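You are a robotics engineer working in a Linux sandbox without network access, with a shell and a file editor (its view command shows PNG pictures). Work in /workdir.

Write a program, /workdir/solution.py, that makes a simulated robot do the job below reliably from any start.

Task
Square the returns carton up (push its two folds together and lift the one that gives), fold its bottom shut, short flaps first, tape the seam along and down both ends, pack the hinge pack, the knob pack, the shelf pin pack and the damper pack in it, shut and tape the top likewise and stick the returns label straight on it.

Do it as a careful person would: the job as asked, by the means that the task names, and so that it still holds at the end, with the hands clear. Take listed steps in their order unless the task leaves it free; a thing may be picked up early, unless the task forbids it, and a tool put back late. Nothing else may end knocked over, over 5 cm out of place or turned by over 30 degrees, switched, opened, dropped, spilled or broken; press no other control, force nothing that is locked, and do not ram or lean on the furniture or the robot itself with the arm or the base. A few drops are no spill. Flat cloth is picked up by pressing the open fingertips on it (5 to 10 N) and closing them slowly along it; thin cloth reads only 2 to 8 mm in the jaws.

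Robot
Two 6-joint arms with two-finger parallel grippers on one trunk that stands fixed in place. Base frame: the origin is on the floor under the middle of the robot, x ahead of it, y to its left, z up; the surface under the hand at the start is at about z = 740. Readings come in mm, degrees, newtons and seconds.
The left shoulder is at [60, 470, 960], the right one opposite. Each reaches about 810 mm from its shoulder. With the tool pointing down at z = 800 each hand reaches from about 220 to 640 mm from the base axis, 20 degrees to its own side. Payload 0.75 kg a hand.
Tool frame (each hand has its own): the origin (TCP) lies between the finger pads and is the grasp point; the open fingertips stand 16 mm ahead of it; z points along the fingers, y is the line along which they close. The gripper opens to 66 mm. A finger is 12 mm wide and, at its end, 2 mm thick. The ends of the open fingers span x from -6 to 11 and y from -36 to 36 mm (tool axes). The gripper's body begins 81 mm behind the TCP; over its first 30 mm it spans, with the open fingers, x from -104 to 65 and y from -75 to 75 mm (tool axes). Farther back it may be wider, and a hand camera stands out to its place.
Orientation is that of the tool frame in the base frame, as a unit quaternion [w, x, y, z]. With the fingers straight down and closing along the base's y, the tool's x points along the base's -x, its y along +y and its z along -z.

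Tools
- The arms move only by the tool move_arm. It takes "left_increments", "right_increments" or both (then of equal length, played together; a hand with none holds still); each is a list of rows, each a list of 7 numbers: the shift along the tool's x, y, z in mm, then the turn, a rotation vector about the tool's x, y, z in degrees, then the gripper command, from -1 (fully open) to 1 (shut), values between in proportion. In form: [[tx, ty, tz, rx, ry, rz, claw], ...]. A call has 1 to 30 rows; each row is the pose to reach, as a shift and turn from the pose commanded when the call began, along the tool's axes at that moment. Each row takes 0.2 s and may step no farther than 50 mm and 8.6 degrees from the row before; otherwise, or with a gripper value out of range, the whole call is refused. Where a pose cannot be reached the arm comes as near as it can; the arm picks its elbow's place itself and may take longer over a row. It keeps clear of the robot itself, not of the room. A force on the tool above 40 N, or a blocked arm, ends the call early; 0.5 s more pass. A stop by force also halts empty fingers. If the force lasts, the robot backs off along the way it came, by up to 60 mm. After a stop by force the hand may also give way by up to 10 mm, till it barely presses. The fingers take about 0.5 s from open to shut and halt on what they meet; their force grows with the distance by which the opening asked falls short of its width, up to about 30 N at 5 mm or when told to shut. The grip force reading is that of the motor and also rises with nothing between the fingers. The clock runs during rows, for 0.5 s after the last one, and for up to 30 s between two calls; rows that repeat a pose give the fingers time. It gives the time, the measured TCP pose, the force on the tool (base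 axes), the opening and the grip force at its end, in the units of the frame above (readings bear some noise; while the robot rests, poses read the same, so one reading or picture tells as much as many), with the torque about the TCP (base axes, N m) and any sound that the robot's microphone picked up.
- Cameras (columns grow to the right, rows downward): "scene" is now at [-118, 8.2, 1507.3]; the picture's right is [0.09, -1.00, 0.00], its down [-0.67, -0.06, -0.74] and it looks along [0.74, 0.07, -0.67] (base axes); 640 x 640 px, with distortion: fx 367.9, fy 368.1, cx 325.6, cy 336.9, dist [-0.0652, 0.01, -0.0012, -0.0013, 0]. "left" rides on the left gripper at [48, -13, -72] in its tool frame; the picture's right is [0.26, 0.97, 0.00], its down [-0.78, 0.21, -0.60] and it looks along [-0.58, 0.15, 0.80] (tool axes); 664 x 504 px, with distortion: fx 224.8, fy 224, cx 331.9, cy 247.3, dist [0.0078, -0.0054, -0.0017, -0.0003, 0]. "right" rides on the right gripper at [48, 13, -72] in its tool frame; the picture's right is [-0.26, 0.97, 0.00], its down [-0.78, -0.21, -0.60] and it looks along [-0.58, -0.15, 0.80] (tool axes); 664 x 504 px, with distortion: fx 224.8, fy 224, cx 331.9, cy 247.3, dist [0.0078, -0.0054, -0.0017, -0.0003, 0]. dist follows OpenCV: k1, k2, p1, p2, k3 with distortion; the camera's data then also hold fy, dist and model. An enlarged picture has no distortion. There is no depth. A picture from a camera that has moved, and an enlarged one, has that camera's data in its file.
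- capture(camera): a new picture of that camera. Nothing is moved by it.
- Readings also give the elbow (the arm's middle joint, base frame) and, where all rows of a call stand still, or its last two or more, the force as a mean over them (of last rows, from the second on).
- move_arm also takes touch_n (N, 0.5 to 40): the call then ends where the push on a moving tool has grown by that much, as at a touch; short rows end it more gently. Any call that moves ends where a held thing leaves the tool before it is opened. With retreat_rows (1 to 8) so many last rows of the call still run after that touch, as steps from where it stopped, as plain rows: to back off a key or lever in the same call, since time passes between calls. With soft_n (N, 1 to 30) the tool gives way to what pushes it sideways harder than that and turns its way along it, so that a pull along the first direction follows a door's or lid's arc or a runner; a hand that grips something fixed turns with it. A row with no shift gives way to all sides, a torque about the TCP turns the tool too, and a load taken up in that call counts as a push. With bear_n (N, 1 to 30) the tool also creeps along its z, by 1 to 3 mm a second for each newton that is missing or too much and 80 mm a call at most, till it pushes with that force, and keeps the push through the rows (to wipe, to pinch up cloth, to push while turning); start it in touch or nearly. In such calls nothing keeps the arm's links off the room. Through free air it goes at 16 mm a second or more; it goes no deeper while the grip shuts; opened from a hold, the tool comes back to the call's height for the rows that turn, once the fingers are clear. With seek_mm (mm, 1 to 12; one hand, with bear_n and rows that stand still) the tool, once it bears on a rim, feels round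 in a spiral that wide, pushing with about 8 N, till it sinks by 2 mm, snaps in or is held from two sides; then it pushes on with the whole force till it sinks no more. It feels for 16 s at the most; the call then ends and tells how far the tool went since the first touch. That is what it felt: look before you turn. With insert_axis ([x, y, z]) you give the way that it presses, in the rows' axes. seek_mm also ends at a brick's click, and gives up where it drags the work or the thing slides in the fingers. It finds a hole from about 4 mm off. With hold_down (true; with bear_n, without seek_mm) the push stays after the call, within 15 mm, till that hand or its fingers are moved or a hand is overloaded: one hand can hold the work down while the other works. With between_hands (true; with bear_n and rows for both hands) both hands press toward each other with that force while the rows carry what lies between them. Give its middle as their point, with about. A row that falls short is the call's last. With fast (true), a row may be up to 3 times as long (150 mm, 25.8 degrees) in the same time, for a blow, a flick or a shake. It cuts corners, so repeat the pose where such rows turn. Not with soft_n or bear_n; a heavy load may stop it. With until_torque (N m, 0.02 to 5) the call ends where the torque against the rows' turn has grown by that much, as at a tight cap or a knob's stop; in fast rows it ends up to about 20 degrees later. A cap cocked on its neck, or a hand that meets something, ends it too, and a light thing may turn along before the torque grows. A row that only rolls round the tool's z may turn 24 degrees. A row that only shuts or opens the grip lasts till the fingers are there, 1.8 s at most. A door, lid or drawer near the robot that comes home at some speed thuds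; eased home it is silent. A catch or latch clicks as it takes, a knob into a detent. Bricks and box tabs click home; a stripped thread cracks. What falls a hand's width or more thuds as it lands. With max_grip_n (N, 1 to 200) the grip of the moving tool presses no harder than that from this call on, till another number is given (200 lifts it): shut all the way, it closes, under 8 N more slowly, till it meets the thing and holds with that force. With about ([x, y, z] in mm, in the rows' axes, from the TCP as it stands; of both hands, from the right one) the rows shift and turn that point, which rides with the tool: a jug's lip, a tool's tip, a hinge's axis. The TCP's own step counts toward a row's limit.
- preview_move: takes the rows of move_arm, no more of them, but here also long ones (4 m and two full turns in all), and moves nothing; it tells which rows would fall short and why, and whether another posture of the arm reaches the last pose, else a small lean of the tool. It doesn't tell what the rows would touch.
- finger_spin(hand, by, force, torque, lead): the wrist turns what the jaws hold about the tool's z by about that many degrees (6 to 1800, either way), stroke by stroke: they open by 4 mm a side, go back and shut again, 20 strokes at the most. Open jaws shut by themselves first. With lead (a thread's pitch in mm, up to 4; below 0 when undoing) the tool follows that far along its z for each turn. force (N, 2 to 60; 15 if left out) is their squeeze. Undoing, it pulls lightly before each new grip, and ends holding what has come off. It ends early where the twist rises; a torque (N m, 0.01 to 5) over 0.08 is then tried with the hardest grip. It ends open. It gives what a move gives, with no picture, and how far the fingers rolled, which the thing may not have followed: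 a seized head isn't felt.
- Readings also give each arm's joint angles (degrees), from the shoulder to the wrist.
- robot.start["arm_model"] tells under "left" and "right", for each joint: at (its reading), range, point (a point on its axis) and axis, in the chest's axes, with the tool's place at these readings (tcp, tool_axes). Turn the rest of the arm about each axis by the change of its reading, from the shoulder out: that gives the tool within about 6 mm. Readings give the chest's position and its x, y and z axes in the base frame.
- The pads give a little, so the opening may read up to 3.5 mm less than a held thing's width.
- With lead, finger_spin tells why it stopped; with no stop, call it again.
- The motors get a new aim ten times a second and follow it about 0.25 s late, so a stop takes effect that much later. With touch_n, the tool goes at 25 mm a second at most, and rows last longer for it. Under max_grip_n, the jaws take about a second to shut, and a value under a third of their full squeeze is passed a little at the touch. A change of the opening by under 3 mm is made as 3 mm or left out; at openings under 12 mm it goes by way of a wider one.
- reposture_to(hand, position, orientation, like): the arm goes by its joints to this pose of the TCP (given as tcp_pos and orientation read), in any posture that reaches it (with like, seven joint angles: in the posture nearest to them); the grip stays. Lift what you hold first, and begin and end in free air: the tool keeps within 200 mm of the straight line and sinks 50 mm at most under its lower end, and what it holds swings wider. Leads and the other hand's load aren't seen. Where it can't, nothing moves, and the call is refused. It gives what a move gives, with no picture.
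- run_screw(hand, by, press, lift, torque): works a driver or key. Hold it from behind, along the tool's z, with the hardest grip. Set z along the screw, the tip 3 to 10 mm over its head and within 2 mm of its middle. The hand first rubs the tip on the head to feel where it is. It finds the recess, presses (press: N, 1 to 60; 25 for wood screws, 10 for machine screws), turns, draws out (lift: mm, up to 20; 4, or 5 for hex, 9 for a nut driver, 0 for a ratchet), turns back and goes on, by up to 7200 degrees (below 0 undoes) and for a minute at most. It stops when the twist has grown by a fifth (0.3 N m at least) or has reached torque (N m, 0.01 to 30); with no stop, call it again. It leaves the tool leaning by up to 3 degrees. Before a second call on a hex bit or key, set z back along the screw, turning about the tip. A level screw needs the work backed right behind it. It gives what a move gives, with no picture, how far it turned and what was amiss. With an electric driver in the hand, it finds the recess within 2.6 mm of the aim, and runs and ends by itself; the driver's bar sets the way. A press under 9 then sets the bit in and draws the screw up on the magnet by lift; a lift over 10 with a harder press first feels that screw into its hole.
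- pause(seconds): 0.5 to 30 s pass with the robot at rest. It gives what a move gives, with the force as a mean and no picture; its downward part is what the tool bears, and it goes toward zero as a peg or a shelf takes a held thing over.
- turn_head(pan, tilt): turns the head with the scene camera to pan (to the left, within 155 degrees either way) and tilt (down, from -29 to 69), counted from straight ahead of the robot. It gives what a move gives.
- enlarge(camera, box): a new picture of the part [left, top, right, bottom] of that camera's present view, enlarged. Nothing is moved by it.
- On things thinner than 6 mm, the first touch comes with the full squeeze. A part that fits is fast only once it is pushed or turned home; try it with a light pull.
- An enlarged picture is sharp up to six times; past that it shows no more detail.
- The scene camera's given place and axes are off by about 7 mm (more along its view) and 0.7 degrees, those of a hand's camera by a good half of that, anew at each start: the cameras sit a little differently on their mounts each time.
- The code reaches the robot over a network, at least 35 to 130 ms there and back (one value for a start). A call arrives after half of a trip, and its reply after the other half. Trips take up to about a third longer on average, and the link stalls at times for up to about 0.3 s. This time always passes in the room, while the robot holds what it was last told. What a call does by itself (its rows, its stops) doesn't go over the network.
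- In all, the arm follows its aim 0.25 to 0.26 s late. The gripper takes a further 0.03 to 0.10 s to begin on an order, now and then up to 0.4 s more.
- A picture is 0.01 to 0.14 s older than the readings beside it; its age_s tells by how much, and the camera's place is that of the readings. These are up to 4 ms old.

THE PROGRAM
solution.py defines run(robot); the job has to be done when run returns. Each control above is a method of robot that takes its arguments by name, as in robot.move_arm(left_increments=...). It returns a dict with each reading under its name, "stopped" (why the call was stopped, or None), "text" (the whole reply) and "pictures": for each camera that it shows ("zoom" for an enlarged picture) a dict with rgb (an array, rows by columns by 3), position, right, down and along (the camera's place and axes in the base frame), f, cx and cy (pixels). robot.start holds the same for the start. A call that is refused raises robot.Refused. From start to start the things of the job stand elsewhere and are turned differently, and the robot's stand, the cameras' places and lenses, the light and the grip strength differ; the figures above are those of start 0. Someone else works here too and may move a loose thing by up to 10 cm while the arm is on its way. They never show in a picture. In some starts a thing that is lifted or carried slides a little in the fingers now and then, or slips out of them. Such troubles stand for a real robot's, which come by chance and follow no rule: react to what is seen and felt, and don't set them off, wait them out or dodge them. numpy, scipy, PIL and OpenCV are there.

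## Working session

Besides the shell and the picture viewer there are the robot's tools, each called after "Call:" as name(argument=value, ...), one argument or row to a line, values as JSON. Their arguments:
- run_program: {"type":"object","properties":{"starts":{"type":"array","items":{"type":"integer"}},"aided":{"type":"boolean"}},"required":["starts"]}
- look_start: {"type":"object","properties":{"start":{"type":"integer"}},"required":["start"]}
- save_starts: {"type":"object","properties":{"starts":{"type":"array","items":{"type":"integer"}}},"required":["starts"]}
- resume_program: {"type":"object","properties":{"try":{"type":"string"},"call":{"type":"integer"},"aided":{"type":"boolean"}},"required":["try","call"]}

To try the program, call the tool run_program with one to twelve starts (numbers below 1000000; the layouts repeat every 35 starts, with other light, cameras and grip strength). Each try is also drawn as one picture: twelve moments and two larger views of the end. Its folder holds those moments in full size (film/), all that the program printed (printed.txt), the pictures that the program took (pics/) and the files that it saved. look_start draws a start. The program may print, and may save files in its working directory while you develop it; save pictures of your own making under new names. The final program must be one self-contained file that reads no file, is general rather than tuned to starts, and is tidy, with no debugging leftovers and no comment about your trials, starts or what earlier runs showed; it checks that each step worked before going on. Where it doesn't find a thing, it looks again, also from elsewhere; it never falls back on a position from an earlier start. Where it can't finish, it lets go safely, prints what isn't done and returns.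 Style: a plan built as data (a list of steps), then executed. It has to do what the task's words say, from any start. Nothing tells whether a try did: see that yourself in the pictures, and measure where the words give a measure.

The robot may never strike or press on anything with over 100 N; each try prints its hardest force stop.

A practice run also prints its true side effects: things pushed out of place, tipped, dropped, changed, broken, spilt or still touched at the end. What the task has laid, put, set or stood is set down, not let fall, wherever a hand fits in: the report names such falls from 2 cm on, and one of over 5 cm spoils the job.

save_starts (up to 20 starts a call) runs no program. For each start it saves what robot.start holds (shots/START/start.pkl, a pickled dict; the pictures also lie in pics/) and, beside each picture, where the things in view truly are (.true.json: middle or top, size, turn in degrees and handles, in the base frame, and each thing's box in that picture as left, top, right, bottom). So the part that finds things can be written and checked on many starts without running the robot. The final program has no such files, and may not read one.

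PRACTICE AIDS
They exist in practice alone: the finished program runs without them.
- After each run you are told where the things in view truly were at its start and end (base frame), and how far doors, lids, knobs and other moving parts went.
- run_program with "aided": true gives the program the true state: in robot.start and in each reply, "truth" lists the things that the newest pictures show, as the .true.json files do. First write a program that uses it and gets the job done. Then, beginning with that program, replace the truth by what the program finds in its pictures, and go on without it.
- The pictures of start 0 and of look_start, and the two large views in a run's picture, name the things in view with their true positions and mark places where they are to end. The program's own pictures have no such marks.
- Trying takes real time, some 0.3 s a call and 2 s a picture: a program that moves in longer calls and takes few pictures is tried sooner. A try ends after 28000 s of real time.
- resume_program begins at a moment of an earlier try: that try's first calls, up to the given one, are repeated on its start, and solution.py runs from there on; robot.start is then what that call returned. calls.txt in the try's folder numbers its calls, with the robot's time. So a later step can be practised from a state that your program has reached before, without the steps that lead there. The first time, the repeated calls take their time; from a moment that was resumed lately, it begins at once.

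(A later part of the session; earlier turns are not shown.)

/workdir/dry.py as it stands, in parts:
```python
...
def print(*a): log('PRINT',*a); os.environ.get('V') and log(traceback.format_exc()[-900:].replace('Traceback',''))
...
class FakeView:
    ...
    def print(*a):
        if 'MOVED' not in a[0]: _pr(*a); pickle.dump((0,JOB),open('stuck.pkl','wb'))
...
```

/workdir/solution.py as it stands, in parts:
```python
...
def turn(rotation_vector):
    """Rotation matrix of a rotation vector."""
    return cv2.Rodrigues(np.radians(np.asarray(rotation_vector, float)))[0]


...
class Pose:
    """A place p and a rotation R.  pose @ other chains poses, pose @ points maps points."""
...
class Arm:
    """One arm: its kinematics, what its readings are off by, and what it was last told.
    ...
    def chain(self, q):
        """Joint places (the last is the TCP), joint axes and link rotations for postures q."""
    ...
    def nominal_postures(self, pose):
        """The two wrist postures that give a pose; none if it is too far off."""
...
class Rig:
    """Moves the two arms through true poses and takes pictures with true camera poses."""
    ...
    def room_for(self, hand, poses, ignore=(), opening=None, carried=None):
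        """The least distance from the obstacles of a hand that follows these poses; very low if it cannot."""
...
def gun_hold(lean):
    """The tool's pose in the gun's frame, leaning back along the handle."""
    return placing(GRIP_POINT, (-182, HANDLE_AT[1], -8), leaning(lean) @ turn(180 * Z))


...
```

```bash
cd /workdir && cat prog/50_job.py prog/30_things.py; cat build.py; ls dev
```

```text
# ------------------------------------------------------------ knowing things

TABLE_PARTS = [(vec(430, 130, TABLE), 760), (vec(430, -380, TABLE), 900)]  # middle, span
OUTLOOKS = {  # postures from which a hand's camera sees the table, with the joints well apart
    "left": [(68, 1, 126, -100, 17, -79), (59, 6, 91, -4, 60, -129), (29, 37, 71, 52, 76, -127),
             (-6, -6, 146, 64, 73, -140), (12, -6, 140, 76, 44, -69), (-15, -28, 141, 73, 77, 149)],
    "right": [(-40, -28, 124, 53, 80, 140), (6, 16, 94, 25, 77, -14), (-41, -9, 130, 43, 91, -119),
              (65, 7, 80, -18, 92, -123), (41, -30, 158, -74, 24, -15), (34, 24, 75, -5, 97, -13)],
}


class Job:
    """The robot and what is known of the things on the table."""

    def __init__(self, robot):
        self.rig = Rig(robot)
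        self.carton = None
        self.places = {}  # the poses of the other things
        self.held = {}  # for a hand: the thing in it, and the tool's pose in that thing's frame
        self.parked = set()  # the packs that have been put aside
        self.packed = {}  # the poses of the packs in the carton, in its frame
        self.pile_heights = {}  # how high each of them is
        self.label_goal = None  # where the label goes, and the poses that press it on
        self.gun_home = None  # where the tape gun was first taken from
        self.spots = {}  # where the carton is worked on
        self.again = False  # whether the present step has been tried before

    def note(self, name, pose):
        self.places[name] = pose
        self.rig.obstacles[name] = [(pose @ Pose(middle), size) for middle, size in BULKS[name]]
        return pose

    def note_carton(self, carton):
        self.carton, self.rig.obstacles["carton"] = carton, carton.plates
        for name, pose in self.packed.items():
            self.note(name, carton.pose @ pose)
        return carton

    def note_held(self, hand, name, hold):
        arm, (weight, middle, balls) = self.rig.arms[hand], LOADS[name]
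        self.held[hand] = name, hold
        arm.load, arm.carried = (weight, hold.inverse @ middle), np.c_[hold.inverse @ balls[:, :3], balls[:, 3]]
        if name != "label":
            self.rig.obstacles.pop(name, None)

    def note_empty(self, hand):
        self.held.pop(hand, None)
        self.rig.arms[hand].load, self.rig.arms[hand].carried = None, NOTHING

    def views(self, near, span):
        """Views, made as they are asked for: of a place, with the arms out of the way, and from the hands."""
        rig = self.rig
        yield rig.look(at=near, span=span)
        rig.rest()
        for middle, width in [(near, 1.3 * span)] + TABLE_PARTS:
            yield rig.look(at=middle, span=width)
        for hand in sorted(set(HANDS) - set(self.held)):
            for posture in OUTLOOKS[hand]:
                rig.travel(hand, vec(*posture))
                yield rig.look(hand)
            rig.travel(hand, REST)

    def find(self, name, *views):
        """Finds a thing in the given views, or else in new ones; a doubtful sight counts only in the later ones."""
        near = self.places[name] @ BULKS[name][0][0] if name in self.places else TABLE_PARTS[0][0]
        for k, view in enumerate(chain(views, self.views(near, 520))):
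            pose = find_on_table(view, **LOOKS[name], last=self.places.get(name), sure=.8 - .025 * k)
            if pose:
                return self.note(name, pose)
        raise Trouble(f"the {name} is nowhere to be seen")

    def see_carton(self, *guesses, views=(), hands=()):
        """Finds the carton, which is expected to be much like one of the guesses; the hands' cameras can help."""
        guesses = guesses or (self.carton,)
        for view in chain(views, self.views(guesses[0].pose.p, 640)):
            def score(carton):
                return view.agreement(carton.shape, "brown")

            best = max((guess.fitted([view]) for guess in guesses), key=score)
            if score(best) < .92:
                elsewhere = filter(None, (guess.sought(view) for guess in guesses))
                best = max([best] + [guess.fitted([view]) for guess in elsewhere], key=score)
            if score(best) > .85:
                return self.note_carton(best.fitted([view, *map(self.rig.look, hands)]))
        raise Trouble("the carton is not to be seen as it should be")

    def check_carton(self):
        """Makes sure that the carton is still where it was last seen."""
        if self.rig.look(at=self.carton.pose.p, span=640).agreement(self.carton.shape, "brown") < .75:
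            raise Trouble("the carton has been moved")


def survey(job):
    """Finds all things, and with them what the arms' readings and the cameras' places are off by."""
    rig = job.rig
    for hand in HANDS:
        rig.relax(hand)
    rig.move(speed=250, opening=OPEN, left=REST, right=REST)
    rig.call("turn_head", pan=-10, tilt=52)
    rig.obstacles["leaflet"] = leaflet_in(rig.look())

    def find_all():
        views = [rig.look(at=middle, span=span) for middle, span in TABLE_PARTS]
        carton = job.see_carton(job.carton or Carton(Pose(TABLE_PARTS[1][0], LYING), FLAT), views=views[::-1])
        return views, [carton.pose] + [job.find(name, *views[::1 if name != "tape gun" else -1]) for name in LOOKS]

    before, shots = find_all()[1], []
    for hand, arm in rig.arms.items():
        for posture in OUTLOOKS[hand]:
            rig.travel(hand, vec(*posture))
            shots.append((rig.look(hand), arm, arm.joints))
        rig.travel(hand, REST)
    views, after = find_all()
    if max(apart(one, other, 180) for one, other in zip(before, after)) > 12:
        raise Trouble("something was moved while the hands were looking")
    calibrate(job, views, shots)
    choose_spots(job)


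def choose_spots(job):
    """Lays out the work so that both hands reach it and it keeps off the label feeder and the tape gun."""
    def room(x, y):
        rim = [(dx, dy) for dx in range(0, 166, 15) for dy in range(0, 127, 14)]
        left = np.array([(x + dx, y + dy, LABEL_LEVEL) for dx, dy in rim + [(48, 245)]])  # the carton and the left hand
        right = np.array([(x + dx, y - 320, GUN_LEVEL) for dx in range(-140, 141, 20)])
        gap = min(gap_to(job.rig.obstacles["label"], left), gap_to(job.rig.obstacles["tape gun"], right))
        return min(gap, 25) + x / 20 - abs(y + 150) / 40

    ahead = min((job.places["label"] @ LABEL_SHAPE[0])[:, 0].min() - 108, 385)
    turning = max(((x, y) for x in (385, 370, 355) for y in range(-110, x - 556, -10)), key=lambda spot: room(*spot))
    for name, (x, y, yaw) in dict(bench=(ahead, (ahead - 450) / 2, -90), turning=(*turning, -90),
                                  taping=(max(ahead + 15, 370), -138, -36)).items():
        job.spots[name] = Pose((x, y, 0), turn(yaw * Z))


def leaflet_in(view):
    """A box that covers the leaflet, which stands behind the work."""
    for front in range(620, 900, 10):
        if view.shows("white", [(front, y, TABLE) for y in range(-650, -150, 10)]).mean() > .2:
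            return [(Pose((front + 105, -300, TABLE + 150)), (200, 760, 300))]
    return []


def calibrate(job, views, shots):
    """Fits the errors of the scene camera, the arms and their cameras, so that all pictures show the same things."""
    rig, flat = job.rig, Carton(job.carton.pose, FLAT)
    marks = {name: (job.places[name], LOOKS[name]["shape"], LOOKS[name]["colour"]) for name in [*PACKS, "tape gun"]}
    marks["carton"] = flat.pose, moved(flat.pose.inverse, flat.shape), "card"
    mounts = {arm.name: arm.nominal(joints).inverse @ view.told for view, arm, joints in shots}

    def split(x):
        return x[:6], dict(zip(HANDS, x[6:42].reshape(2, 18))), dict(zip(marks, x[42:].reshape(-1, 3)))

    def sights(x):
        head, errors, slides = split(x)
        shapes = [(moved(pose.slid(slides[name]), shape), colour) for name, (pose, shape, colour) in marks.items()]
        seen = []
        for view in views:
            view.pose = view.told.nudged(head)
            seen += [(view, *mark) for mark in shapes]
        for view, arm, joints in shots:
            tool = arm.pose_at(joints, errors[arm.name][:12])
            view.pose = tool @ mounts[arm.name].nudged(errors[arm.name][12:])
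            seen += [(view, *mark) for mark in shapes] + [(view, moved(tool, [FINGER, FINGER * (1, -1, 1)]), "dark")]
        return seen

    arm_spread = np.r_[.6, .6, .6, 2.5, 1.5, 1.5, 3, 3, 2, .25, .25, .4, 3.5, 3.5, 3.5, .4, .4, .4]
    spread = np.r_[5, 5, 9, .6, .6, .6, arm_spread, arm_spread, np.tile((25, 25, 5), len(marks))]
    x, edges, _ = fit_outlines(sights, spread, (30, 16, 8, 4, 3))
    if edges < 600:
        raise Trouble("the hands' pictures do not fit those of the scene camera")
    rig.head_error, errors, slides = split(x)
    for hand, arm in rig.arms.items():
        arm.error, arm.camera = errors[hand][:12], mounts[hand].nudged(errors[hand][12:])
    sights(x)
    job.see_carton(flat.but(pose=flat.pose.slid(slides["carton"])), views=views[::-1])
    for name in LOOKS:
        job.find(name, *views[::1 if name != "tape gun" else -1])
# -------------------------------------------------------------------- things

LENGTH, WIDTH, HEIGHT, CARD, FLAP = 240.0, 170.0, 101.0, 3.6, 86.5  # of the carton, inside
END, SIDE, TOP = vec(LENGTH, WIDTH, HEIGHT) / 2 + CARD  # its outer faces, from its middle
SEAM = [(x, y, TOP) for x in range(-114, 115, 6) for y in (-7, 7)]  # points that the tape covers
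FLAT = 2.0  # the angle between the walls of the flat carton
LYING = axes(-X, x=-Y)  # on a long wall, with its bottom toward the robot

PACKS = {  # colour, size
    "hinge pack": ("blue", vec(95, 55, 38)),
    "knob pack": ("green", vec(80, 50, 36)),
    "shelf pin pack": ("yellow", vec(65, 45, 30)),
    "damper pack": ("red", vec(75, 45, 32)),
}

# The gun's frame: origin in the roller's middle, x from the handle to the nose, z along the roller.
ROLLER, ROLL = 12.0, 54.3  # radii
ROLL_AT, HANDLE_AT, HANDLE = vec(-105, 58.3, 0), vec(-230, 31.5, 0), vec(129.4, 20.4, 30.6)
GUN_SHAPE = [np.vstack([block(HANDLE_AT, HANDLE - 5 * (1 - e)) for e in np.eye(3)]), drum(ROLL_AT, ROLL, 48)]
GUN_REDS = [GUN_SHAPE[0], drum(ROLL_AT + 24 * Z, 37, 1)]  # the handle and the roll's core
GUN_LEVEL = TABLE + 29

LABEL = vec(114, 76, .4)  # its x runs from the free end into the feeder
LABEL_SHAPE = [block((0, 0, 0), LABEL)]
LABEL_LEVEL = TABLE + 75

FINGER = np.array([(-1.4, 0, 15.2), (8, 0, 15.2), (-1.4, 2, 15.2), (8, 2, 15.2),
                   (-14.3, 3.2, -22), (12, 3.2, -22), (-10, 17.6, -22), (15.8, 17.6, -22)]) + Y * OPEN / 2

FURNITURE = {
    "table": [(Pose((600, 0, TABLE - 100)), (1200, 2400, 200))],
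    "stand": [(Pose((-117, 0, 773)), (600, 1240, 116))] + [(Pose((40, y, 880)), (190, 170, 200)) for y in (470, -470)],
}


class Carton:
    """The carton as it lies or stands on the table.

    Its frame has the origin in the middle, x along the long walls and z toward the end that is worked on.
    `corner` is the angle between its walls.  `upper` holds the angles of the flaps at that end, going
    round from the one at -y, and `lower` that of all the others; a flap's angle is 90 when it is shut.
    """

    def __init__(self, pose, corner=90.0, upper=0.0, lower=0.0):
        self.corner, self.upper, self.lower = corner, upper + np.zeros(4), lower
        self.tilt = abs(angle_of(pose.R[2, 2], pose.R[2, 1]))
        self.lying = bool(self.tilt > 60 and self.upper.max() < 45)  # as it does before it is first stood up
        below = HEIGHT / 2 + (CARD if lower or self.tilt > 90 else FLAP) - .8
        height = (CARD + WIDTH / 2 * sin(corner)) * sin(self.tilt) + below * abs(cos(self.tilt))
        self.pose = Pose((*pose.p[:2], TABLE + height), pose.R)

    def but(self, **changes):
        return Carton(**{**dict(pose=self.pose, corner=self.corner, upper=self.upper, lower=self.lower), **changes})

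    def rolled(self, tilt):
        """Rolled so far from standing, about its long axis."""
        return self.but(pose=Pose(self.pose.p, turn(self.pose.yaw * Z) @ turn(tilt * X)))

    def changed(self, change):
        return Carton(self.pose.slid(change[:3]), self.corner + change[3], self.upper + change[4:], self.lower)

    @property
    def plates(self):
        """Walls and flaps as boxes."""
        slant = vec(cos(self.corner), sin(self.corner), 0)
        folds = [(a * LENGTH * X + b * WIDTH * slant) / 2 for a, b in ((-1, -1), (1, -1), (1, 1), (-1, 1))]
        plates = []
        for k, (start, end) in enumerate(zip(folds, folds[1:] + folds[:1])):
            wall = self.pose @ Pose((start + end) / 2, turn(angle_of(*(end - start)[:2]) * Z)) @ Pose(-Y * CARD / 2)
            length, height = norm(end - start), HEIGHT - 2 * CARD * (k % 2)
            plates.append((wall, (length, CARD, height)))
            for up, fold in ((1, self.upper[k]), (-1, self.lower)):
                hinge = wall @ Pose(up * Z * height / 2, turn(-up * fold * X))
                plates.append((hinge @ Pose(up * Z * FLAP / 2), (length - 6, CARD, FLAP)))
        return plates

    @property
    def shape(self):
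        return [pose @ (CUBE * size) for pose, size in self.plates]

    def fitted(self, views):
        """The carton nearest to this one that has the outline which the views show."""
        flaps = np.where(self.lying | (self.upper > 85), .5, 20)
        spread = np.r_[25, 25, 12, .2 if self.corner < 5 else 12 if self.lying else 5, flaps]
        return self.changed(fit_outlines(lambda x: [(view, self.changed(x).shape, "brown") for view in views],
                                         spread, (24, 14, 7, 3))[0])

    def sought(self, view):
        """A carton like this one, wherever in the view it is; None if there is none."""
        pose = find_on_table(view, moved(self.pose.inverse, self.shape), "brown", self.pose, range(-80, 81, 10))
        return pose and self.but(pose=pose)


def has_handle(view, gun):
    return view.shows("warm", gun @ [HANDLE_AT + (x, 0, 8) for x in range(-50, 51, 10)]).mean() > .5


def lies_on_feeder(view, label):
    return view.sample(view.value, view.pixels(label @ [(10, -49, 0), (10, 49, 0), (71, 0, 0)]), 1.0).max() < .42


LOOKS = {  # how find_on_table knows each thing
    **{name: dict(shape=[block((0, 0, 0), size)], colour=colour, rest=Pose(Z * (TABLE + size[2] / 2)),
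                  yaws=range(0, 180, 15)) for name, (colour, size) in PACKS.items()},
    "tape gun": dict(shape=GUN_SHAPE, colour="warm", rest=Pose(Z * GUN_LEVEL), yaws=range(0, 360, 8),
                     seed="tape", anchor=ROLL_AT, sign=has_handle),
    "label": dict(shape=LABEL_SHAPE, colour="white", rest=Pose(Z * LABEL_LEVEL), yaws=range(-75, 76, 15),
                  sign=lies_on_feeder),
}

BULKS = {  # boxes (middle, size) that cover each thing, in its own frame
    "tape gun": [(ROLL_AT, (104, 52, 54)), (ROLL_AT, (52, 104, 54)), (ROLL_AT, (82, 82, 54)),
                 (HANDLE_AT, HANDLE), ((-25, 12, 0), (80, 52, 54))],
    "label": [((26, 0, -37.5), (122, 122, 76)), ((0, 0, -3), (116, 80, 8))],
    **{name: [((0, 0, 0), size)] for name, (_, size) in PACKS.items()},
}

LOADS = {  # for each thing that is carried: its weight, where that acts, and balls (x, y, z, radius) that cover it
    "tape gun": (4, vec(-120, 50, 0), np.array(
        [(0, 0, z, 15) for z in (-15, 0, 15)] + [(-30, 15, z, 22) for z in (-9, 9)]
        + [(*(ROLL_AT + 28 * vec(cos(a), sin(a), 0)), 30) for a in range(0, 360, 60)]
        + [(x, 33, 0, 19) for x in range(-280, -160, 28)])),
    "label": (0, vec(0, 0, 0), np.array([(x, y, z, 8) for x, z in ((-48, 0), (-8, -30), (30, -66))
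                                         for y in (-32, 32)])),
    **{name: (1.2, vec(0, 0, 0), np.array([(*(size * (x, y, z)), 0) for x in (-.5, 0, .5) for y in (-.5, 0, .5)
                                           for z in (-.5, .5)])) for name, (_, size) in PACKS.items()},
}
"""build.py            -> final solution
   build.py EXP [RUN:start:MARK[:UNTIL] ...] -> development solution"""
import sys,glob,base64,zlib,pickletools,os
src='\n\n'.join(open(f).read() for f in sorted(glob.glob('/workdir/prog/*.py')))
if len(sys.argv)>1:
    state=[]
    for a in sys.argv[2:]:
        r=a.split(':'); d=glob.glob(f'/workdir/runs/{int(r[0]):03d}_start{r[1]}')[0]
        raw=open(f'{d}/mark_{r[2]}.pkl','rb').read(); state.append((base64.b64encode(zlib.compress(raw)),int(r[3]) if len(r)>3 else 99))
        print('try',d.split('/')[-1],'call',next(a for o,a,_ in pickletools.genops(raw) if o.name.startswith('BININT')))
    src+=open('/workdir/dev/harness.py').read()+f'\nSTATE={state!r}\nUNTIL={os.environ.get("U",99)}\n'+''.join(open(f'/workdir/dev/{e}.py').read() for e in sys.argv[1].split('+'))
compile(src,'solution.py','exec')
open(os.environ.get('OUT','/workdir/solution.py'),'w').write(src)
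c0.py
f1.py
f2.py
f3.py
f4.py
f5.py
f6.py
f7.py
g1.py
g2.py
g3.py
harness.py
k.py
k1.py
k2.py
l1.py
l2.py
noleft.py
p.py
s1.py
s2.py
s3.py
short.py
sw.py
t0.py
t1.py
t2.py
t3.py
t4.py
t5.py
t6.py
t7.py
u1.py
v_draw.py
x.py
x1.py
```

```bash
cd /workdir && cat dev/harness.py dev/p.py; cat pics.py; ls runs/093_start303; sed -n 425,520p runs/093_start303/calls.txt | tr '\n' ';'; echo; ls runs/093_start303/pics/*.png | sed 's/.*\///' | sort -n | tail -75 | tr '\n' ' '
```

```text
# ======================================================= development harness
import base64, builtins, json, os, pickle, sys, time, traceback, types, zlib
from PIL import Image
np.set_printoptions(precision=1, suppress=True, linewidth=220)
_mod = types.ModuleType('sol'); sys.modules['sol'] = _mod
for _n, _c in list(globals().items()):
    if isinstance(_c, type) and _c.__module__ == Pose.__module__ and _n != 'Pose':
        _c.__module__ = 'sol'; setattr(_mod, _n, _c)
Pose.__module__ = 'sol'; _mod.Pose = Pose
Rig.__getstate__ = lambda s: {k: v for k, v in s.__dict__.items() if k != 'robot'}
View.__getstate__ = lambda s: {**{k: v for k, v in s.__dict__.items() if k in ('told', 'pose', 'lens', 'distortion', 'balance')}, 'value': np.zeros((len(s.value), 0))}
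Rig.heard = ''; Rig.reserve = 10; Job.gun_home = None; Job.pile_heights = {'hinge pack': 38, 'knob pack': 36}
def log(*a):
    with open('log.txt', 'a') as f: builtins.print(*a, file=f)
class Spy:
    def __init__(s, robot, n=0):
        s.robot, s.n, s.start, s.Refused, s.t = robot, n, robot.start, robot.Refused, robot.start.get('t', 0)
        s.truth = {t['name']: t for t in robot.start.get('truth', [])}; s.picture = None; s.keep = False; s.fresh = []
    def __getattr__(s, name):
        def call(**k):
            s.n += 1
            try: r = getattr(s.robot, name)(**k)
            except s.robot.Refused as e:
                log(f'#{s.n} REFUSED {name}: {str(e)[:200]}'); raise
            s.t = r.get('t', s.t)
            if 'truth' in r: s.truth = {**s.truth, **{t['name']: t for t in r['truth']}}; s.fresh = [t['name'] for t in r['truth']]
            extra = [l for l in r['text'].split('\n') if l.strip() and not l.startswith(('t:', 'left_', 'right_', 'chest', 'head pan', 'right joints', 'left joints', 'stops so far'))]
            if extra and name not in ('capture', 'enlarge', 'turn_head'): log(f'#{s.n} {name}:', *[e[:200] for e in extra])
            for p in (r.get('pictures') or {}).values(): s.picture = p
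            with open('calls.pkl', 'ab') as f: pickle.dump((s.n, name, k, {a: b for a, b in r.items() if a != 'pictures' or s.keep}), f)
            return r
        return call
def true_carton(T):
    """pose (z toward the carton's top) and corner angle"""
    g = lambda n: T.get('returns carton' + n)
    pts = {}
    for w, d in (('front', (0, -1)), ('back', (0, 1)), ('left', (-1, 0)), ('right', (1, 0))):
        for e, u in (('top', 1), ('bottom', -1)):
            if g(f' {w} {e} flap'): pts[(d[0] * 121.8, d[1] * 86.8, u * (50.5 if d[1] else 46.9))] = g(f' {w} {e} flap')['pivot']
        t = g('' if w == 'front' else f' {w} wall')
        if t: pts[(d[0] * 121.8, d[1] * 86.8, 0)] = t['centre']
    if len(pts) < 4: return None
    A = np.array(list(pts)) * (-1, 1, 1); B = np.array(list(pts.values()), float)
    R = Rotation.align_vectors(B - B.mean(0), A - A.mean(0))[0].as_matrix()
    return Pose(B.mean(0) - R @ A.mean(0), R)
def tr(*names):
    T = SPY.truth
    log('    T', *[f"{''.join(w[:2] if w in('back',) else w[0] for w in k.split()[2:4])}={t['now']:.0f}" for k, t in sorted(T.items(), key=lambda kv: kv[0].split()[::-1]) if 'now' in t and abs(t['now']) > 2.5 and k in SPY.fresh and 'right wall' not in k and 'back wall' not in k],
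        *[f"| {k.split()[-2][:3]}{k.split()[-1][:3]} {np.array(t['centre']).astype(int)} y{t['yaw']:.0f} t{t['tilt']:.0f}" for k, t in T.items() if k in ('returns carton',) + names])
def st(note='', hands=HANDS):
    out = []
    for h in ([hands] if isinstance(hands, str) else hands):
        a = RIG.arms[h]
        out.append(f"{h[0]} {a.pose.p.round().astype(int)} e{(a.pose.p - a.target.p)} q{np.round(a.joints - a.goal, 1)} F{np.round(RIG.readings[h + '_ft_force']).astype(int)} w{RIG.width(h)}")
    log(f'#{SPY.n} t{SPY.t:.0f} {note}:', ' ; '.join(out))
def pic(name, at=None, span=500, camera='scene'):
    if at is not None and RIG.overview is None: RIG.look()
    v = RIG.look(camera, None if at is None else np.array(at, float), span)
    Image.fromarray(v.rgb).save(name + '.png'); pickle.dump((SPY.picture, v.pose, RIG.arms, SPY.truth), open(name + '.pkl', 'wb'))
    return v
def mark(name):
    os.makedirs('marks', exist_ok=True); pickle.dump((SPY.n, JOB), open(f'mark_{name}.pkl', 'wb')); log(f'== mark {name} #{SPY.n} t{SPY.t:.0f}')
_leg = Rig.leg
def _checked_leg(arm, state, waypoint):
    way = _leg(arm, state, waypoint); c, r = arm.balls(way[:, :6], None, NOTHING)
    for name, boxes in RIG.obstacles.items():
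        g = min([(box_distance(b, c) - r).min() for b in boxes], default=99)
        if g < (-7 if name == 'table' else 2) and name != 'carton' and name not in JOB.packed and not (name in LOOKS and norm((JOB.places[name] @ BULKS[name][-2 if name == 'tape gun' else 0][0]) - c[:, 0]).min() < (95 if name == 'label' else 70) and (name not in PACKS or arm.opening > 55 or arm.opening == 22)): log(f'    !! #{SPY.n + 1} {arm.name} near {name}: {g:.0f}'); os.environ.get('B') and log('ball', [np.unravel_index((box_distance(b, c) - r).argmin(), c.shape[:2])[1] for b in boxes], [(box_distance(b, c) - r).min().round() for b in boxes], arm.pose_at(way[-1, :6]).p)
    if strain(arm, way[-1, :6]) > 10.3: log(f'    !! #{SPY.n + 1} {arm.name} strain {strain(arm, way[-1, :6]):.1f}')
    return way
Rig.leg = staticmethod(_checked_leg)
_move = Rig.move
def _checked_move(s, *a, **k):
    out = _move(s, *a, **k); (c, r), (d, e) = *[a.balls(a.goal, None, NOTHING if a.load and not a.load[0] else None) for a in (s.left, s.right)],
    g = (norm(c[0][:, None] - d[0]) - r[:, None] - e).min()
    if g < 5: log(f'    !! #{SPY.n} arms {g:.0f} apart'); os.environ.get('B') and log(np.unravel_index((norm(c[0][:, None] - d[0]) - r[:, None] - e).argmin(), (len(r), len(e))), s.left.target.p, s.right.target.p)
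    return out
Rig.move = _checked_move
KNOWN = {'left': [.45, .4, -.35, -3.0, .45, -1.5, 0, -2, 1.7, .2, 0, -.45], 'right': [.4, -.35, .3, -1.9, 1.6, -1.3, 5.5, 1, -1.7, -.2, -.1, .4]}
def run(robot):
    global SPY, JOB, RIG, UNTIL
    if STATE and robot.start['t'] > 5:
        (n, JOB), UNTIL = min(((pickle.loads(zlib.decompress(base64.b64decode(a))), u) for a, u in STATE), key=lambda s: abs(s[0][1].rig.readings['t'] - robot.start['t']) + norm(np.subtract(s[0][1].rig.readings['left_tcp_pos'], robot.start['left_tcp_pos']))); SPY = Spy(robot, n); JOB.rig.robot = SPY; JOB.rig.read(robot.start)
    else:
        SPY = Spy(robot); JOB = Job(SPY)
    RIG = JOB.rig
    try: experiment(JOB, RIG)
    except Exception:
        log(traceback.format_exc()[-1500:])
        try: pic('fail'); tr()
        except Exception: pass
def strain(arm, q):
    places, ax, links = arm.chain(q)
    t = sum(w * np.cross(ax[1], places[k] + links[k] @ p - places[1])[2] for k, p, w in LINK_WEIGHTS) / 1000
    return -t + (arm.torques(q, -arm.load[0] * Z, arm.load[1])[1] if arm.load else 0)
def carton_truth(T, near=-60):
    P = true_carton(T)
    if P is None: return None
    a = T['returns carton left wall']['now'] if 'returns carton left wall' in T else T.get('returns carton right wall', {'now': 180 - T.get('returns carton back wall', {'now': 90})['now']})['now']
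    if abs(P.R[2, 2]) < .5 or P.p[2] < 780:
        b = T.get('returns carton back wall'); c = T.get('returns carton'); l = T.get('returns carton left wall')
        if c: e = turn(c['yaw'] * Z) @ X; p = np.array(c['centre']) + 85 * cos(a) * e
        elif b and l: e = unit((np.array(b['centre']) - l['centre']) * (1, 1, 0)); p = np.array(b['centre']) - 85 * cos(a) * e
        else: return None
        return Carton(Pose(p, axes(-np.cross(Z, e), x=e)), a)
    g = lambda w, e: T.get(f'returns carton {w} {e} flap', {})
    zs = {e: np.mean([g(w, e)['pivot'][2] for w in ('front', 'back', 'left', 'right') if g(w, e)] or [P.p[2]]) for e in ('top', 'bottom')}
    end = max(zs, key=zs.get); Q = Pose(P.p, turn((wrap(P.yaw - near, 180) + near) * Z)); fl = np.zeros(4)
    mid = lambda w: np.mean([np.array(q) for q in [g(w, 'top').get('pivot'), g(w, 'bottom').get('pivot'), T.get('returns carton' + ('' if w == 'front' else f' {w} wall'), {}).get('centre')] if q is not None] or [np.full(3, np.nan)], 0)
    d, f = mid('right') - mid('left'), mid('back') - mid('front'); corner = a if end == 'bottom' else 180 - a
    if np.isfinite(d).all(): Q = Pose((mid('right') + mid('left')) / 2, turn((wrap(angle_of(*d[:2]) - near, 180) + near) * Z))
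    elif np.isfinite(f).all(): Q = Pose((mid('back') + mid('front')) / 2, turn((wrap(angle_of(*f[:2]) - corner - near, 180) + near) * Z))
    for w in ('front', 'back', 'left', 'right'):
        if g(w, end): fl[int(round(angle_of(*(Q.inverse @ g(w, end)['pivot'])[:2]) / 90) + 1) % 4] = g(w, end)['now']
    out = Carton(Q, corner, fl, 0 if P.p[2] > 830 else 90); out.tilt = np.degrees(np.arccos(min(1, abs(P.R[2, 2])))); out.z = P.p[2]
    return out
def print(*a):
    log('PRINT', *a); builtins.print(*a)
    if sys.exc_info()[1] and not isinstance(sys.exc_info()[1], Trouble): log(traceback.format_exc()[-1500:])
def fresh(): return {k: SPY.truth[k] for k in getattr(SPY, 'fresh', [])}
def true_place(name, T):
    k = {'tape gun': 'red tape gun', 'label': 'returns label'}.get(name, name)
    if k not in T: return None
    P = Pose(T[k]['centre'], turn((T[k]['yaw'] + 90 * (name == 'label')) * Z))
    return P @ Pose((141.5, -50, 0)) if name == 'tape gun' else P
def brief(P): return f'({P.p[0]:.0f},{P.p[1]:.0f},{P.yaw:.0f})'
def delta(A, B): return f'err({A.p[0] - B.p[0]:.1f},{A.p[1] - B.p[1]:.1f},{wrap(A.yaw - B.yaw, 180):.1f})'
def ints(a): return ','.join(f'{x:.0f}' for x in a)
if 'DRY' not in globals():
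    _look = Rig.look
    def look(s, camera='scene', at=None, span=500):
        v = _look(s, camera, at, span); v.n = SPY.n
        ok, png = cv2.imencode('.png', v.rgb)
        with open('views.pkl', 'ab') as f: pickle.dump((SPY.n, camera, {**SPY.picture, 'rgb': png, 'balance': v.balance}, v.pose, {h: (a.joints, a.pose) for h, a in s.arms.items()}, fresh()), f)
        return v
    Rig.look = look
    _find = Job.find
    def find(s, name, *views):
        P = _find(s, name, *views); Q = true_place(name, SPY.truth)
        if s.rig.left.camera: log(f'  #{SPY.n} {name} {brief(P)}', Q and delta(P, Q) + '?' * (true_place(name, fresh()) is None))
        return P
    Job.find = find
    _see = Job.see_carton
    def see(s, *g, **k):
        n0 = SPY.n; g = g or (s.carton,)
        with open('sees.pkl', 'ab') as f: pickle.dump((n0, g, k.get('hands', ())), f)
        C = _see(s, *g, **k); Q = carton_truth(fresh(), C.pose.yaw) if fresh() else None
        if s.rig.left.camera: log(f'  #{SPY.n} carton {brief(C.pose)} c{C.corner:.0f} [{ints(C.upper)}]', Q and f'{delta(C.pose, Q.pose)} c{Q.corner:.0f} [{ints(Q.upper)}]' + (f' TILT {Q.tilt:.0f}' if getattr(Q, 'tilt', 0) > 2 else ''))
        return C
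    Job.see_carton = see
    _cal = calibrate
    def calibrate(job, *a):
        t = time.process_time(); _cal(job, *a); log(f'  cal {time.process_time() - t:.0f}s head', job.rig.head_error, *[f'\n   {h} {a.error} {a.camera.p}' for h, a in job.rig.arms.items()])
    _feel = feel_level
    def feel_level(rig, hand, pose):
        h = _feel(rig, hand, pose); log(f'  #{SPY.n} feel {hand} {h:.1f}'); return h
    _gun = see_gun_in_hand
    def see_gun_in_hand(job):
        _gun(job); h = job.held['right'][1]; d = gun_hold(48).inverse @ h; g = SPY.truth.get('red tape gun'); G = job.rig.right.pose @ h.inverse
        log(f'  #{SPY.n} hold', d.p, turn_of(d.R), 'w', job.rig.width('right'), *(('err', G @ vec(-141.5, 50, 0) - g['centre'], G @ vec(-235, 32, 0) - g['handles'][0]) if g else ()))
    _lab = see_label
    def see_label(job, near):
        P = _lab(job, near); Q = true_place('label', fresh()); log(f'  #{SPY.n} label', P and delta(P, near), 'true', P and Q and delta(P, Q)); return P
    _chk = Job.check_carton
    def chk(s):
        try: _chk(s)
        finally: a = s.rig.last_view.agreement(s.carton.shape, 'brown'); a < .86 and log(f'  #{SPY.n} agree {a:.2f}')
    Job.check_carton = chk
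    _mv = Rig.move
    def mv(s, *a, **k):
        h0 = len(s.heard); _mv(s, *a, **k); g = SPY.truth.get('red tape gun')
        if g and sys._getframe(1).f_code.co_name in ('stroke', 'run_gun') and s.right.effort.any() and 'right' in k:
            pose, hold = JOB.carton.pose, JOB.held['right'][1]; CT = carton_truth(SPY.truth if true_carton(fresh()) is None else fresh(), pose.yaw).pose; P = s.right.pose; G = pose.inverse @ P @ hold.inverse
            c, h = CT.inverse @ g['centre'] - G @ vec(-141.5, 50, 0), CT.inverse @ g['handles'][0] - G @ vec(-235, 32, 0)
            F, M = np.array(s.readings['right_ft_force']), np.array(s.readings['right_ft_torque'])
            f1 = (np.cross(P.p - s.right.shoulder, F) / 1000 + M)[2] / (np.cross((P @ hold.inverse).p - s.right.shoulder, pose.R[:, 0])[2] / 1000)
            log(f"    ~{SPY.n} read {ints(G.p)} true {ints(G.p + c + 1.5 * (c - h))} t{g['tilt']} Fz{F[2]:.0f} F1 {f1:.1f} w{s.width('right')} {s.heard[h0:]}")
    Rig.move = mv
def experiment(job, rig):
    for i, step in enumerate(PLAN):
        if getattr(job, 'step', 0) <= i < UNTIL:
            log(f'-{i} {step[0]} #{SPY.n} t{SPY.t:.0f}')
            pickle.dump((SPY.n, JOB), open(f'mark_{i}.pkl', 'wb'))
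            if not carry_out(job, *step): log('GAVE UP'); return
            job.step = i + 1
    pickle.dump((SPY.n, JOB), open(f'mark_{job.step}.pkl', 'wb')); log(f'END #{SPY.n} t{SPY.t:.0f}')
"""pics.py RUN START COLS WIDTH n n n ... (or a-b): the program's pictures side by side -> my/m.png"""
import sys,glob,cv2,numpy as np,os
run,start,cols,w=map(int,sys.argv[1:5]); ims=[]
fs=sorted(glob.glob(f'/workdir/runs/{run:03d}_start{start}/pics/*.png'))
for a in sys.argv[5:]:
    kind=''.join(c for c in a if c.isalpha()); a=''.join(c for c in a if not c.isalpha()); lo,hi=(a.split('-')*2)[:2]
    for f in fs:
        n=f.split('/')[-1]
        if int(lo)<=int(n.split('_')[0])<=int(hi) and n.split('_')[1].startswith(kind):
            im=cv2.imread(f); im=cv2.resize(im,(w,im.shape[0]*w//im.shape[1]),interpolation=cv2.INTER_AREA); M=np.zeros((w,w,3),np.uint8); M[:len(im)]=im[:w]
            cv2.putText(M,n[:-4],(4,18),0,.6,(0,255,255),2); ims.append(M)
ims+=[ims[0]*0]*(-len(ims)%cols)
cv2.imwrite(os.environ.get('O','/workdir/my/m.png'),np.vstack([np.hstack(ims[k:k+cols]) for k in range(0,len(ims),cols)]))
calls.txt
film
film.png
pics
printed.txt
solution.py
425 991.3 s move_arm;426 996.8 s move_arm;427 1002.2 s move_arm;428 1002.3 s enlarge;429 1003.7 s move_arm;430 1006.5 s move_arm;431 1012.0 s pause;432 1015.3 s move_arm;433 1015.4 s enlarge;434 1015.6 s capture;435 1015.7 s capture;436 1016.2 s enlarge;437 1018.7 s move_arm;438 1020.7 s move_arm;439 1024.5 s move_arm;440 1024.6 s enlarge;441 1026.8 s move_arm;442 1030.2 s move_arm;443 1032.3 s move_arm;444 1032.4 s enlarge;445 1032.6 s capture;446 1032.8 s capture;447 1038.2 s move_arm;448 1038.3 s enlarge;449 1042.2 s move_arm;450 1046.0 s move_arm;451 1046.1 s capture;452 1048.4 s move_arm;453 1049.8 s move_arm;454 1052.7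 s move_arm;455 1053.5 s reposture_to;456 1054.4 s reposture_to;457 1059.8 s move_arm;458 1060.6 s reposture_to;459 1064.6 s move_arm;460 1068.4 s move_arm;461 1069.2 s reposture_to;462 1069.3 s enlarge;463 1070.5 s enlarge;464 1070.7 s enlarge;465 1077.3 s move_arm;466 1077.4 s capture;467 1083.3 s move_arm;468 1083.4 s enlarge;469 1087.5 s move_arm;470 1091.5 s move_arm;471 1091.6 s capture;472 1093.3 s move_arm;473 1094.1 s reposture_to;474 1094.9 s reposture_to;475 1097.2 s move_arm;476 1098.5 s move_arm;477 1099.3 s reposture_to;478 1103.4 s move_arm;479 1107.4 s move_arm;480 1108.2 s reposture_to;481 1108.3 s enlarge;482 1109.5 s enlarge;483 1109.7 s enlarge;484 1115.8 s move_arm;485 1115.9 s capture;486 1121.8 s move_arm;487 1121.9 s enlarge;488 1126.0 s move_arm;489 1130.0 s move_arm;490 1130.1 s capture;491 1132.0 s move_arm;492 1132.8 s reposture_to;493 1133.6 s reposture_to;494 1135.9 s move_arm;495 1137.1 s move_arm;496 1137.9 s reposture_to;497 1142.0 s move_arm;498 1146.0 s move_arm;499 1146.8 s reposture_to;500 1146.9 s enlarge;501 1148.1 s enlarge;502 1148.2 s enlarge;503 1154.4 s move_arm;504 1154.5 s capture;505 1160.3 s move_arm;506 1160.5 s enlarge;507 1164.6 s move_arm;508 1168.6 s move_arm;509 1168.7 s capture;510 1170.4 s move_arm;511 1171.2 s reposture_to;512 1172.0 s reposture_to;513 1174.3 s move_arm;514 1175.5 s move_arm;515 1176.3 s reposture_to;516 1180.3 s move_arm;517 1184.4 s move_arm;518 1185.2 s reposture_to;519 1185.3 s enlarge;520 1186.4 s enlarge;
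395_zoom.png 398_left.png 409_left.png 410_zoom.png 413_left.png 424_left.png 425_zoom.png 430_zoom.png 435_zoom.png 440_zoom.png 441_left.png 442_right.png 448_zoom.png 457_zoom.png 458_left.png 459_right.png 462_zoom.png 470_zoom.png 471_left.png 472_right.png 479_zoom.png 484_zoom.png 485_left.png 486_right.png 487_zoom.png 491_zoom.png 495_zoom.png 496_left.png 497_right.png 499_zoom.png 502_right.png 514_zoom.png 515_zoom.png 516_zoom.png 518_right.png 520_zoom.png 523_right.png 533_zoom.png 534_zoom.png 535_zoom.png 538_right.png 540_zoom.png 543_right.png 553_zoom.png 554_zoom.png 555_zoom.png 557_right.png 559_zoom.png 562_right.png 573_zoom.png 574_zoom.png 575_zoom.png 577_right.png 579_zoom.png 582_right.png 592_zoom.png 593_zoom.png 594_zoom.png 596_right.png 598_zoom.png 602_right.png 612_zoom.png 613_zoom.png 614_zoom.png 616_right.png 618_zoom.png 621_right.png 630_zoom.png 631_zoom.png 632_zoom.png 635_right.png 637_zoom.png 640_right.png 649_zoom.png 650_zoom.png 
```

```bash
cd /workdir && python3 pics.py 93 303 3 420 499 502 515 520 523 543 && cat > /tmp/q.py <<'E'
import json,glob,sys
sys.path.insert(0,'/workdir')
import numpy as np
np.set_printoptions(precision=1,suppress=True)
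import solution as S
for n in (502,523,543,640):
    j=json.load(open(f'/workdir/runs/093_start303/pics/{n}_right.json'))
    Rc=np.column_stack([j['right'],j['down'],j['along']])
    Rm=np.column_stack([[-0.26,0.97,0],[-0.78,-0.21,-0.6],[-0.58,-0.15,0.8]])
    u,_,v=np.linalg.svd(Rc@Rm.T); R=u@v
    p=np.array(j['position'])-R@[48,13,-72]
    a=S.Arm('right'); P=S.Pose(p,R)
    print(n,p,R[:,2],a.nominal_postures(P)[0],a.nominal_postures(P-80*S.Z)[0])
    print('   ',a.chain(a.nominal_postures(P-80*S.Z)[0])[0].round().tolist())
E
python3 /tmp/q.py
```

```text
502 [ 326.1 -652.7  844.1] [ 0.5  0.1 -0.9] [-48.5   3.4 138.2  47.5  32.   81.8] [-48.5  19.9 139.5  78.3  23.6  47.4]
    [[60.0, -470.0, 960.0], [60.0, -470.0, 960.0], [165.0, -588.0, 1222.0], [211.0, -641.0, 1035.0], [235.0, -667.0, 941.0], [283.0, -660.0, 848.0], [326.0, -653.0, 764.0]]
523 [ 283.5 -648.6  845.1] [ 0.5 -0.1 -0.9] [-51.2  -5.  148.8  51.7  23.4  91.3] [-51.2  15.5 150.4 110.8  19.5  28.6]
    [[60.0, -470.0, 960.0], [60.0, -470.0, 960.0], [146.0, -577.0, 1233.0], [177.0, -615.0, 1039.0], [192.0, -634.0, 942.0], [240.0, -642.0, 849.0], [284.0, -649.0, 765.0]]
543 [ 282.3 -650.1  843.7] [ 0.5 -0.1 -0.9] [-51.5  -4.8 149.1  53.3  22.8  89.6] [-51.5  16.  150.6 113.4  19.8  25.8]
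    [[60.0, -470.0, 960.0], [60.0, -470.0, 960.0], [147.0, -579.0, 1232.0], [176.0, -616.0, 1038.0], [190.0, -634.0, 940.0], [238.0, -642.0, 848.0], [282.0, -650.0, 764.0]]
640 [ 283.2 -648.8  844.2] [ 0.5 -0.1 -0.9] [-51.1  -4.9 149.   52.6  22.8  90.9] [-51.1  15.7 150.6 113.2  19.5  26.8]
    [[60.0, -470.0, 960.0], [60.0, -470.0, 960.0], [147.0, -578.0, 1233.0], [177.0, -615.0, 1038.0], [191.0, -633.0, 941.0], [240.0, -641.0, 848.0], [283.0, -649.0, 764.0]]
```

View /workdir/my/m.png

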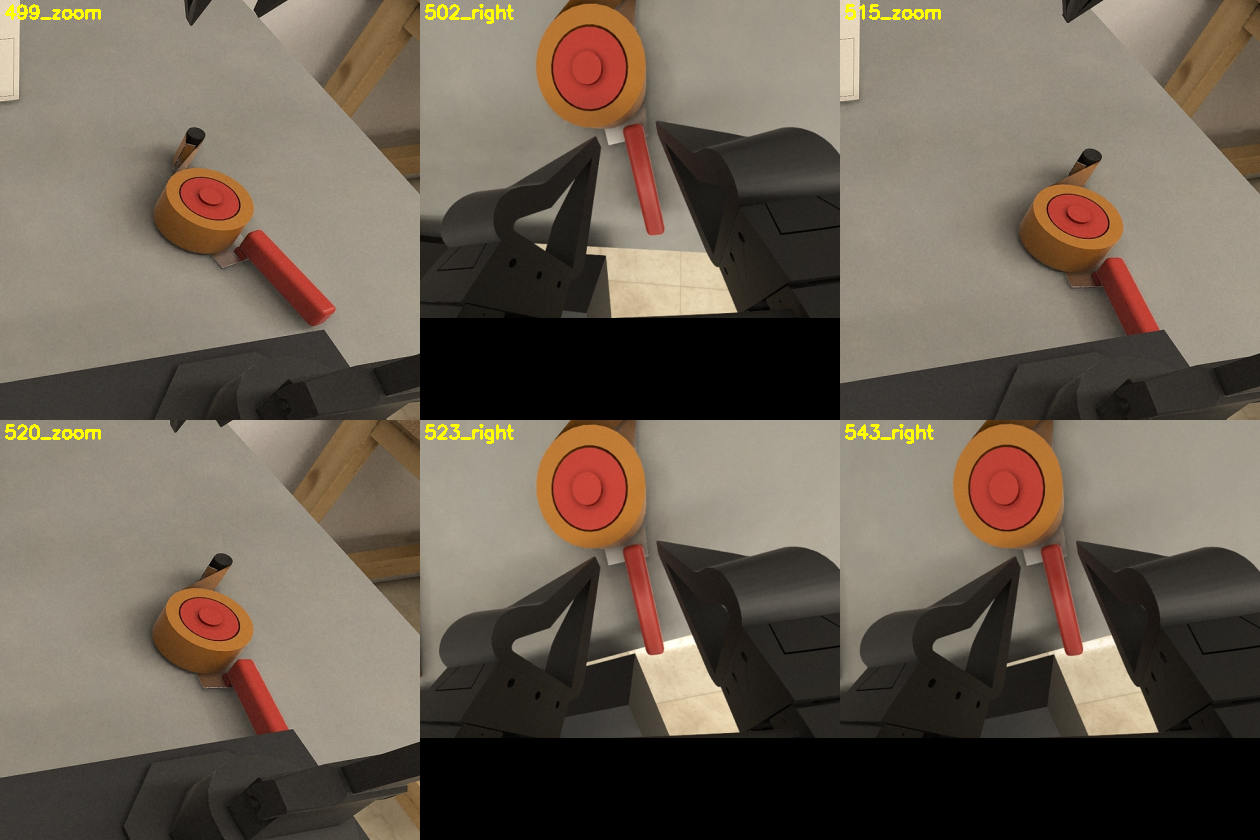

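```bash
cd /workdir && grep -n "def leaning" -A6 prog/*.py; cat > /tmp/q.py <<'E'
import json,glob,sys,pickle
sys.path.insert(0,'/workdir')
import numpy as np
np.set_printoptions(precision=1,suppress=True,linewidth=200)
from solution import *
class R: start=pickle.load(open(sorted(glob.glob('/workdir/shots/*/start.pkl'))[0],'rb'))
rig=Rig(R)
for mid in ((330,-635,-8),(375,-625,10),(375,-575,10),(420,-578,10),(475,-628,10),(476,-677,10),(330,-585,-8),(375,-585,-8)):
    gun=Pose((*mid[:2],769),turn(mid[2]*Z))@Pose((141.5,-50,0))
    print(mid,[(l,round(rig.room_for('right',[gun@gun_hold(l)+120*Z,gun@gun_hold(l)],['table'],44),0)) for l in (44,36,28,20,12,4,-4)])
E
python3 /tmp/q.py; python3 - <<'E'
import glob,json,collections
c=collections.Counter()
for d in glob.glob('/workdir/shots/*'):
    for f in glob.glob(d+'/**/*.true.json',recursive=True):
        j=json.load(open(f)); j=j if isinstance(j,list) else j.get('things',j)
        g=[t for t in j if 'gun' in t['name']]
        if g: c[tuple(int(round(x/5)*5) for x in g[0]['centre'][:2])+(round(g[0]['yaw']),)]+=1; break
print(c)
E
```

```text
prog/60_carry.py:25:def leaning(degrees):
prog/60_carry.py-26-    """A tool that points down and by so much toward +x, with its housing on the upper side."""
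prog/60_carry.py-27-    return turn(-degrees * Y) @ np.diag([-1., 1, -1])
prog/60_carry.py-28-
prog/60_carry.py-29-
prog/60_carry.py-30-def in_order(cost, *choices):
prog/60_carry.py-31-    """All combinations of the choices, the cheapest first."""
(330, -635, -8) [(44, np.float64(-20.0)), (36, np.float64(-20.0)), (28, np.float64(-19.0)), (20, np.float64(-16.0)), (12, np.float64(-4.0)), (4, np.float64(11.0)), (-4, np.float64(29.0))]
(375, -625, 10) [(44, np.float64(29.0)), (36, np.float64(30.0)), (28, np.float64(33.0)), (20, np.float64(37.0)), (12, np.float64(46.0)), (4, np.float64(59.0)), (-4, np.float64(74.0))]
(375, -575, 10) [(44, np.float64(-7.0)), (36, np.float64(-3.0)), (28, np.float64(4.0)), (20, np.float64(14.0)), (12, np.float64(29.0)), (4, np.float64(46.0)), (-4, np.float64(65.0))]
(420, -578, 10) [(44, np.float64(38.0)), (36, np.float64(43.0)), (28, np.float64(49.0)), (20, np.float64(59.0)), (12, np.float64(72.0)), (4, np.float64(88.0)), (-4, np.float64(106.0))]
(475, -628, 10) [(44, np.float64(106.0)), (36, np.float64(109.0)), (28, np.float64(115.0)), (20, np.float64(123.0)), (12, np.float64(134.0)), (4, np.float64(148.0)), (-4, np.float64(164.0))]
(476, -677, 10) [(44, np.float64(133.0)), (36, np.float64(136.0)), (28, np.float64(141.0)), (20, np.float64(147.0)), (12, np.float64(157.0)), (4, np.float64(169.0)), (-4, np.float64(182.0))]
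(330, -585, -8) [(44, np.float64(-59.0)), (36, np.float64(-54.0)), (28, np.float64(-40.0)), (20, np.float64(-24.0)), (12, np.float64(-8.0)), (4, np.float64(8.0)), (-4, np.float64(26.0))]
(375, -585, -8) [(44, np.float64(-14.0)), (36, np.float64(-9.0)), (28, np.float64(-3.0)), (20, np.float64(7.0)), (12, np.float64(23.0)), (4, np.float64(41.0)), (-4, -inf)]
Counter({(475, -725, 10): 1, (425, -625, 10): 1, (375, -625, 10): 1, (475, -675, 10): 1})
```

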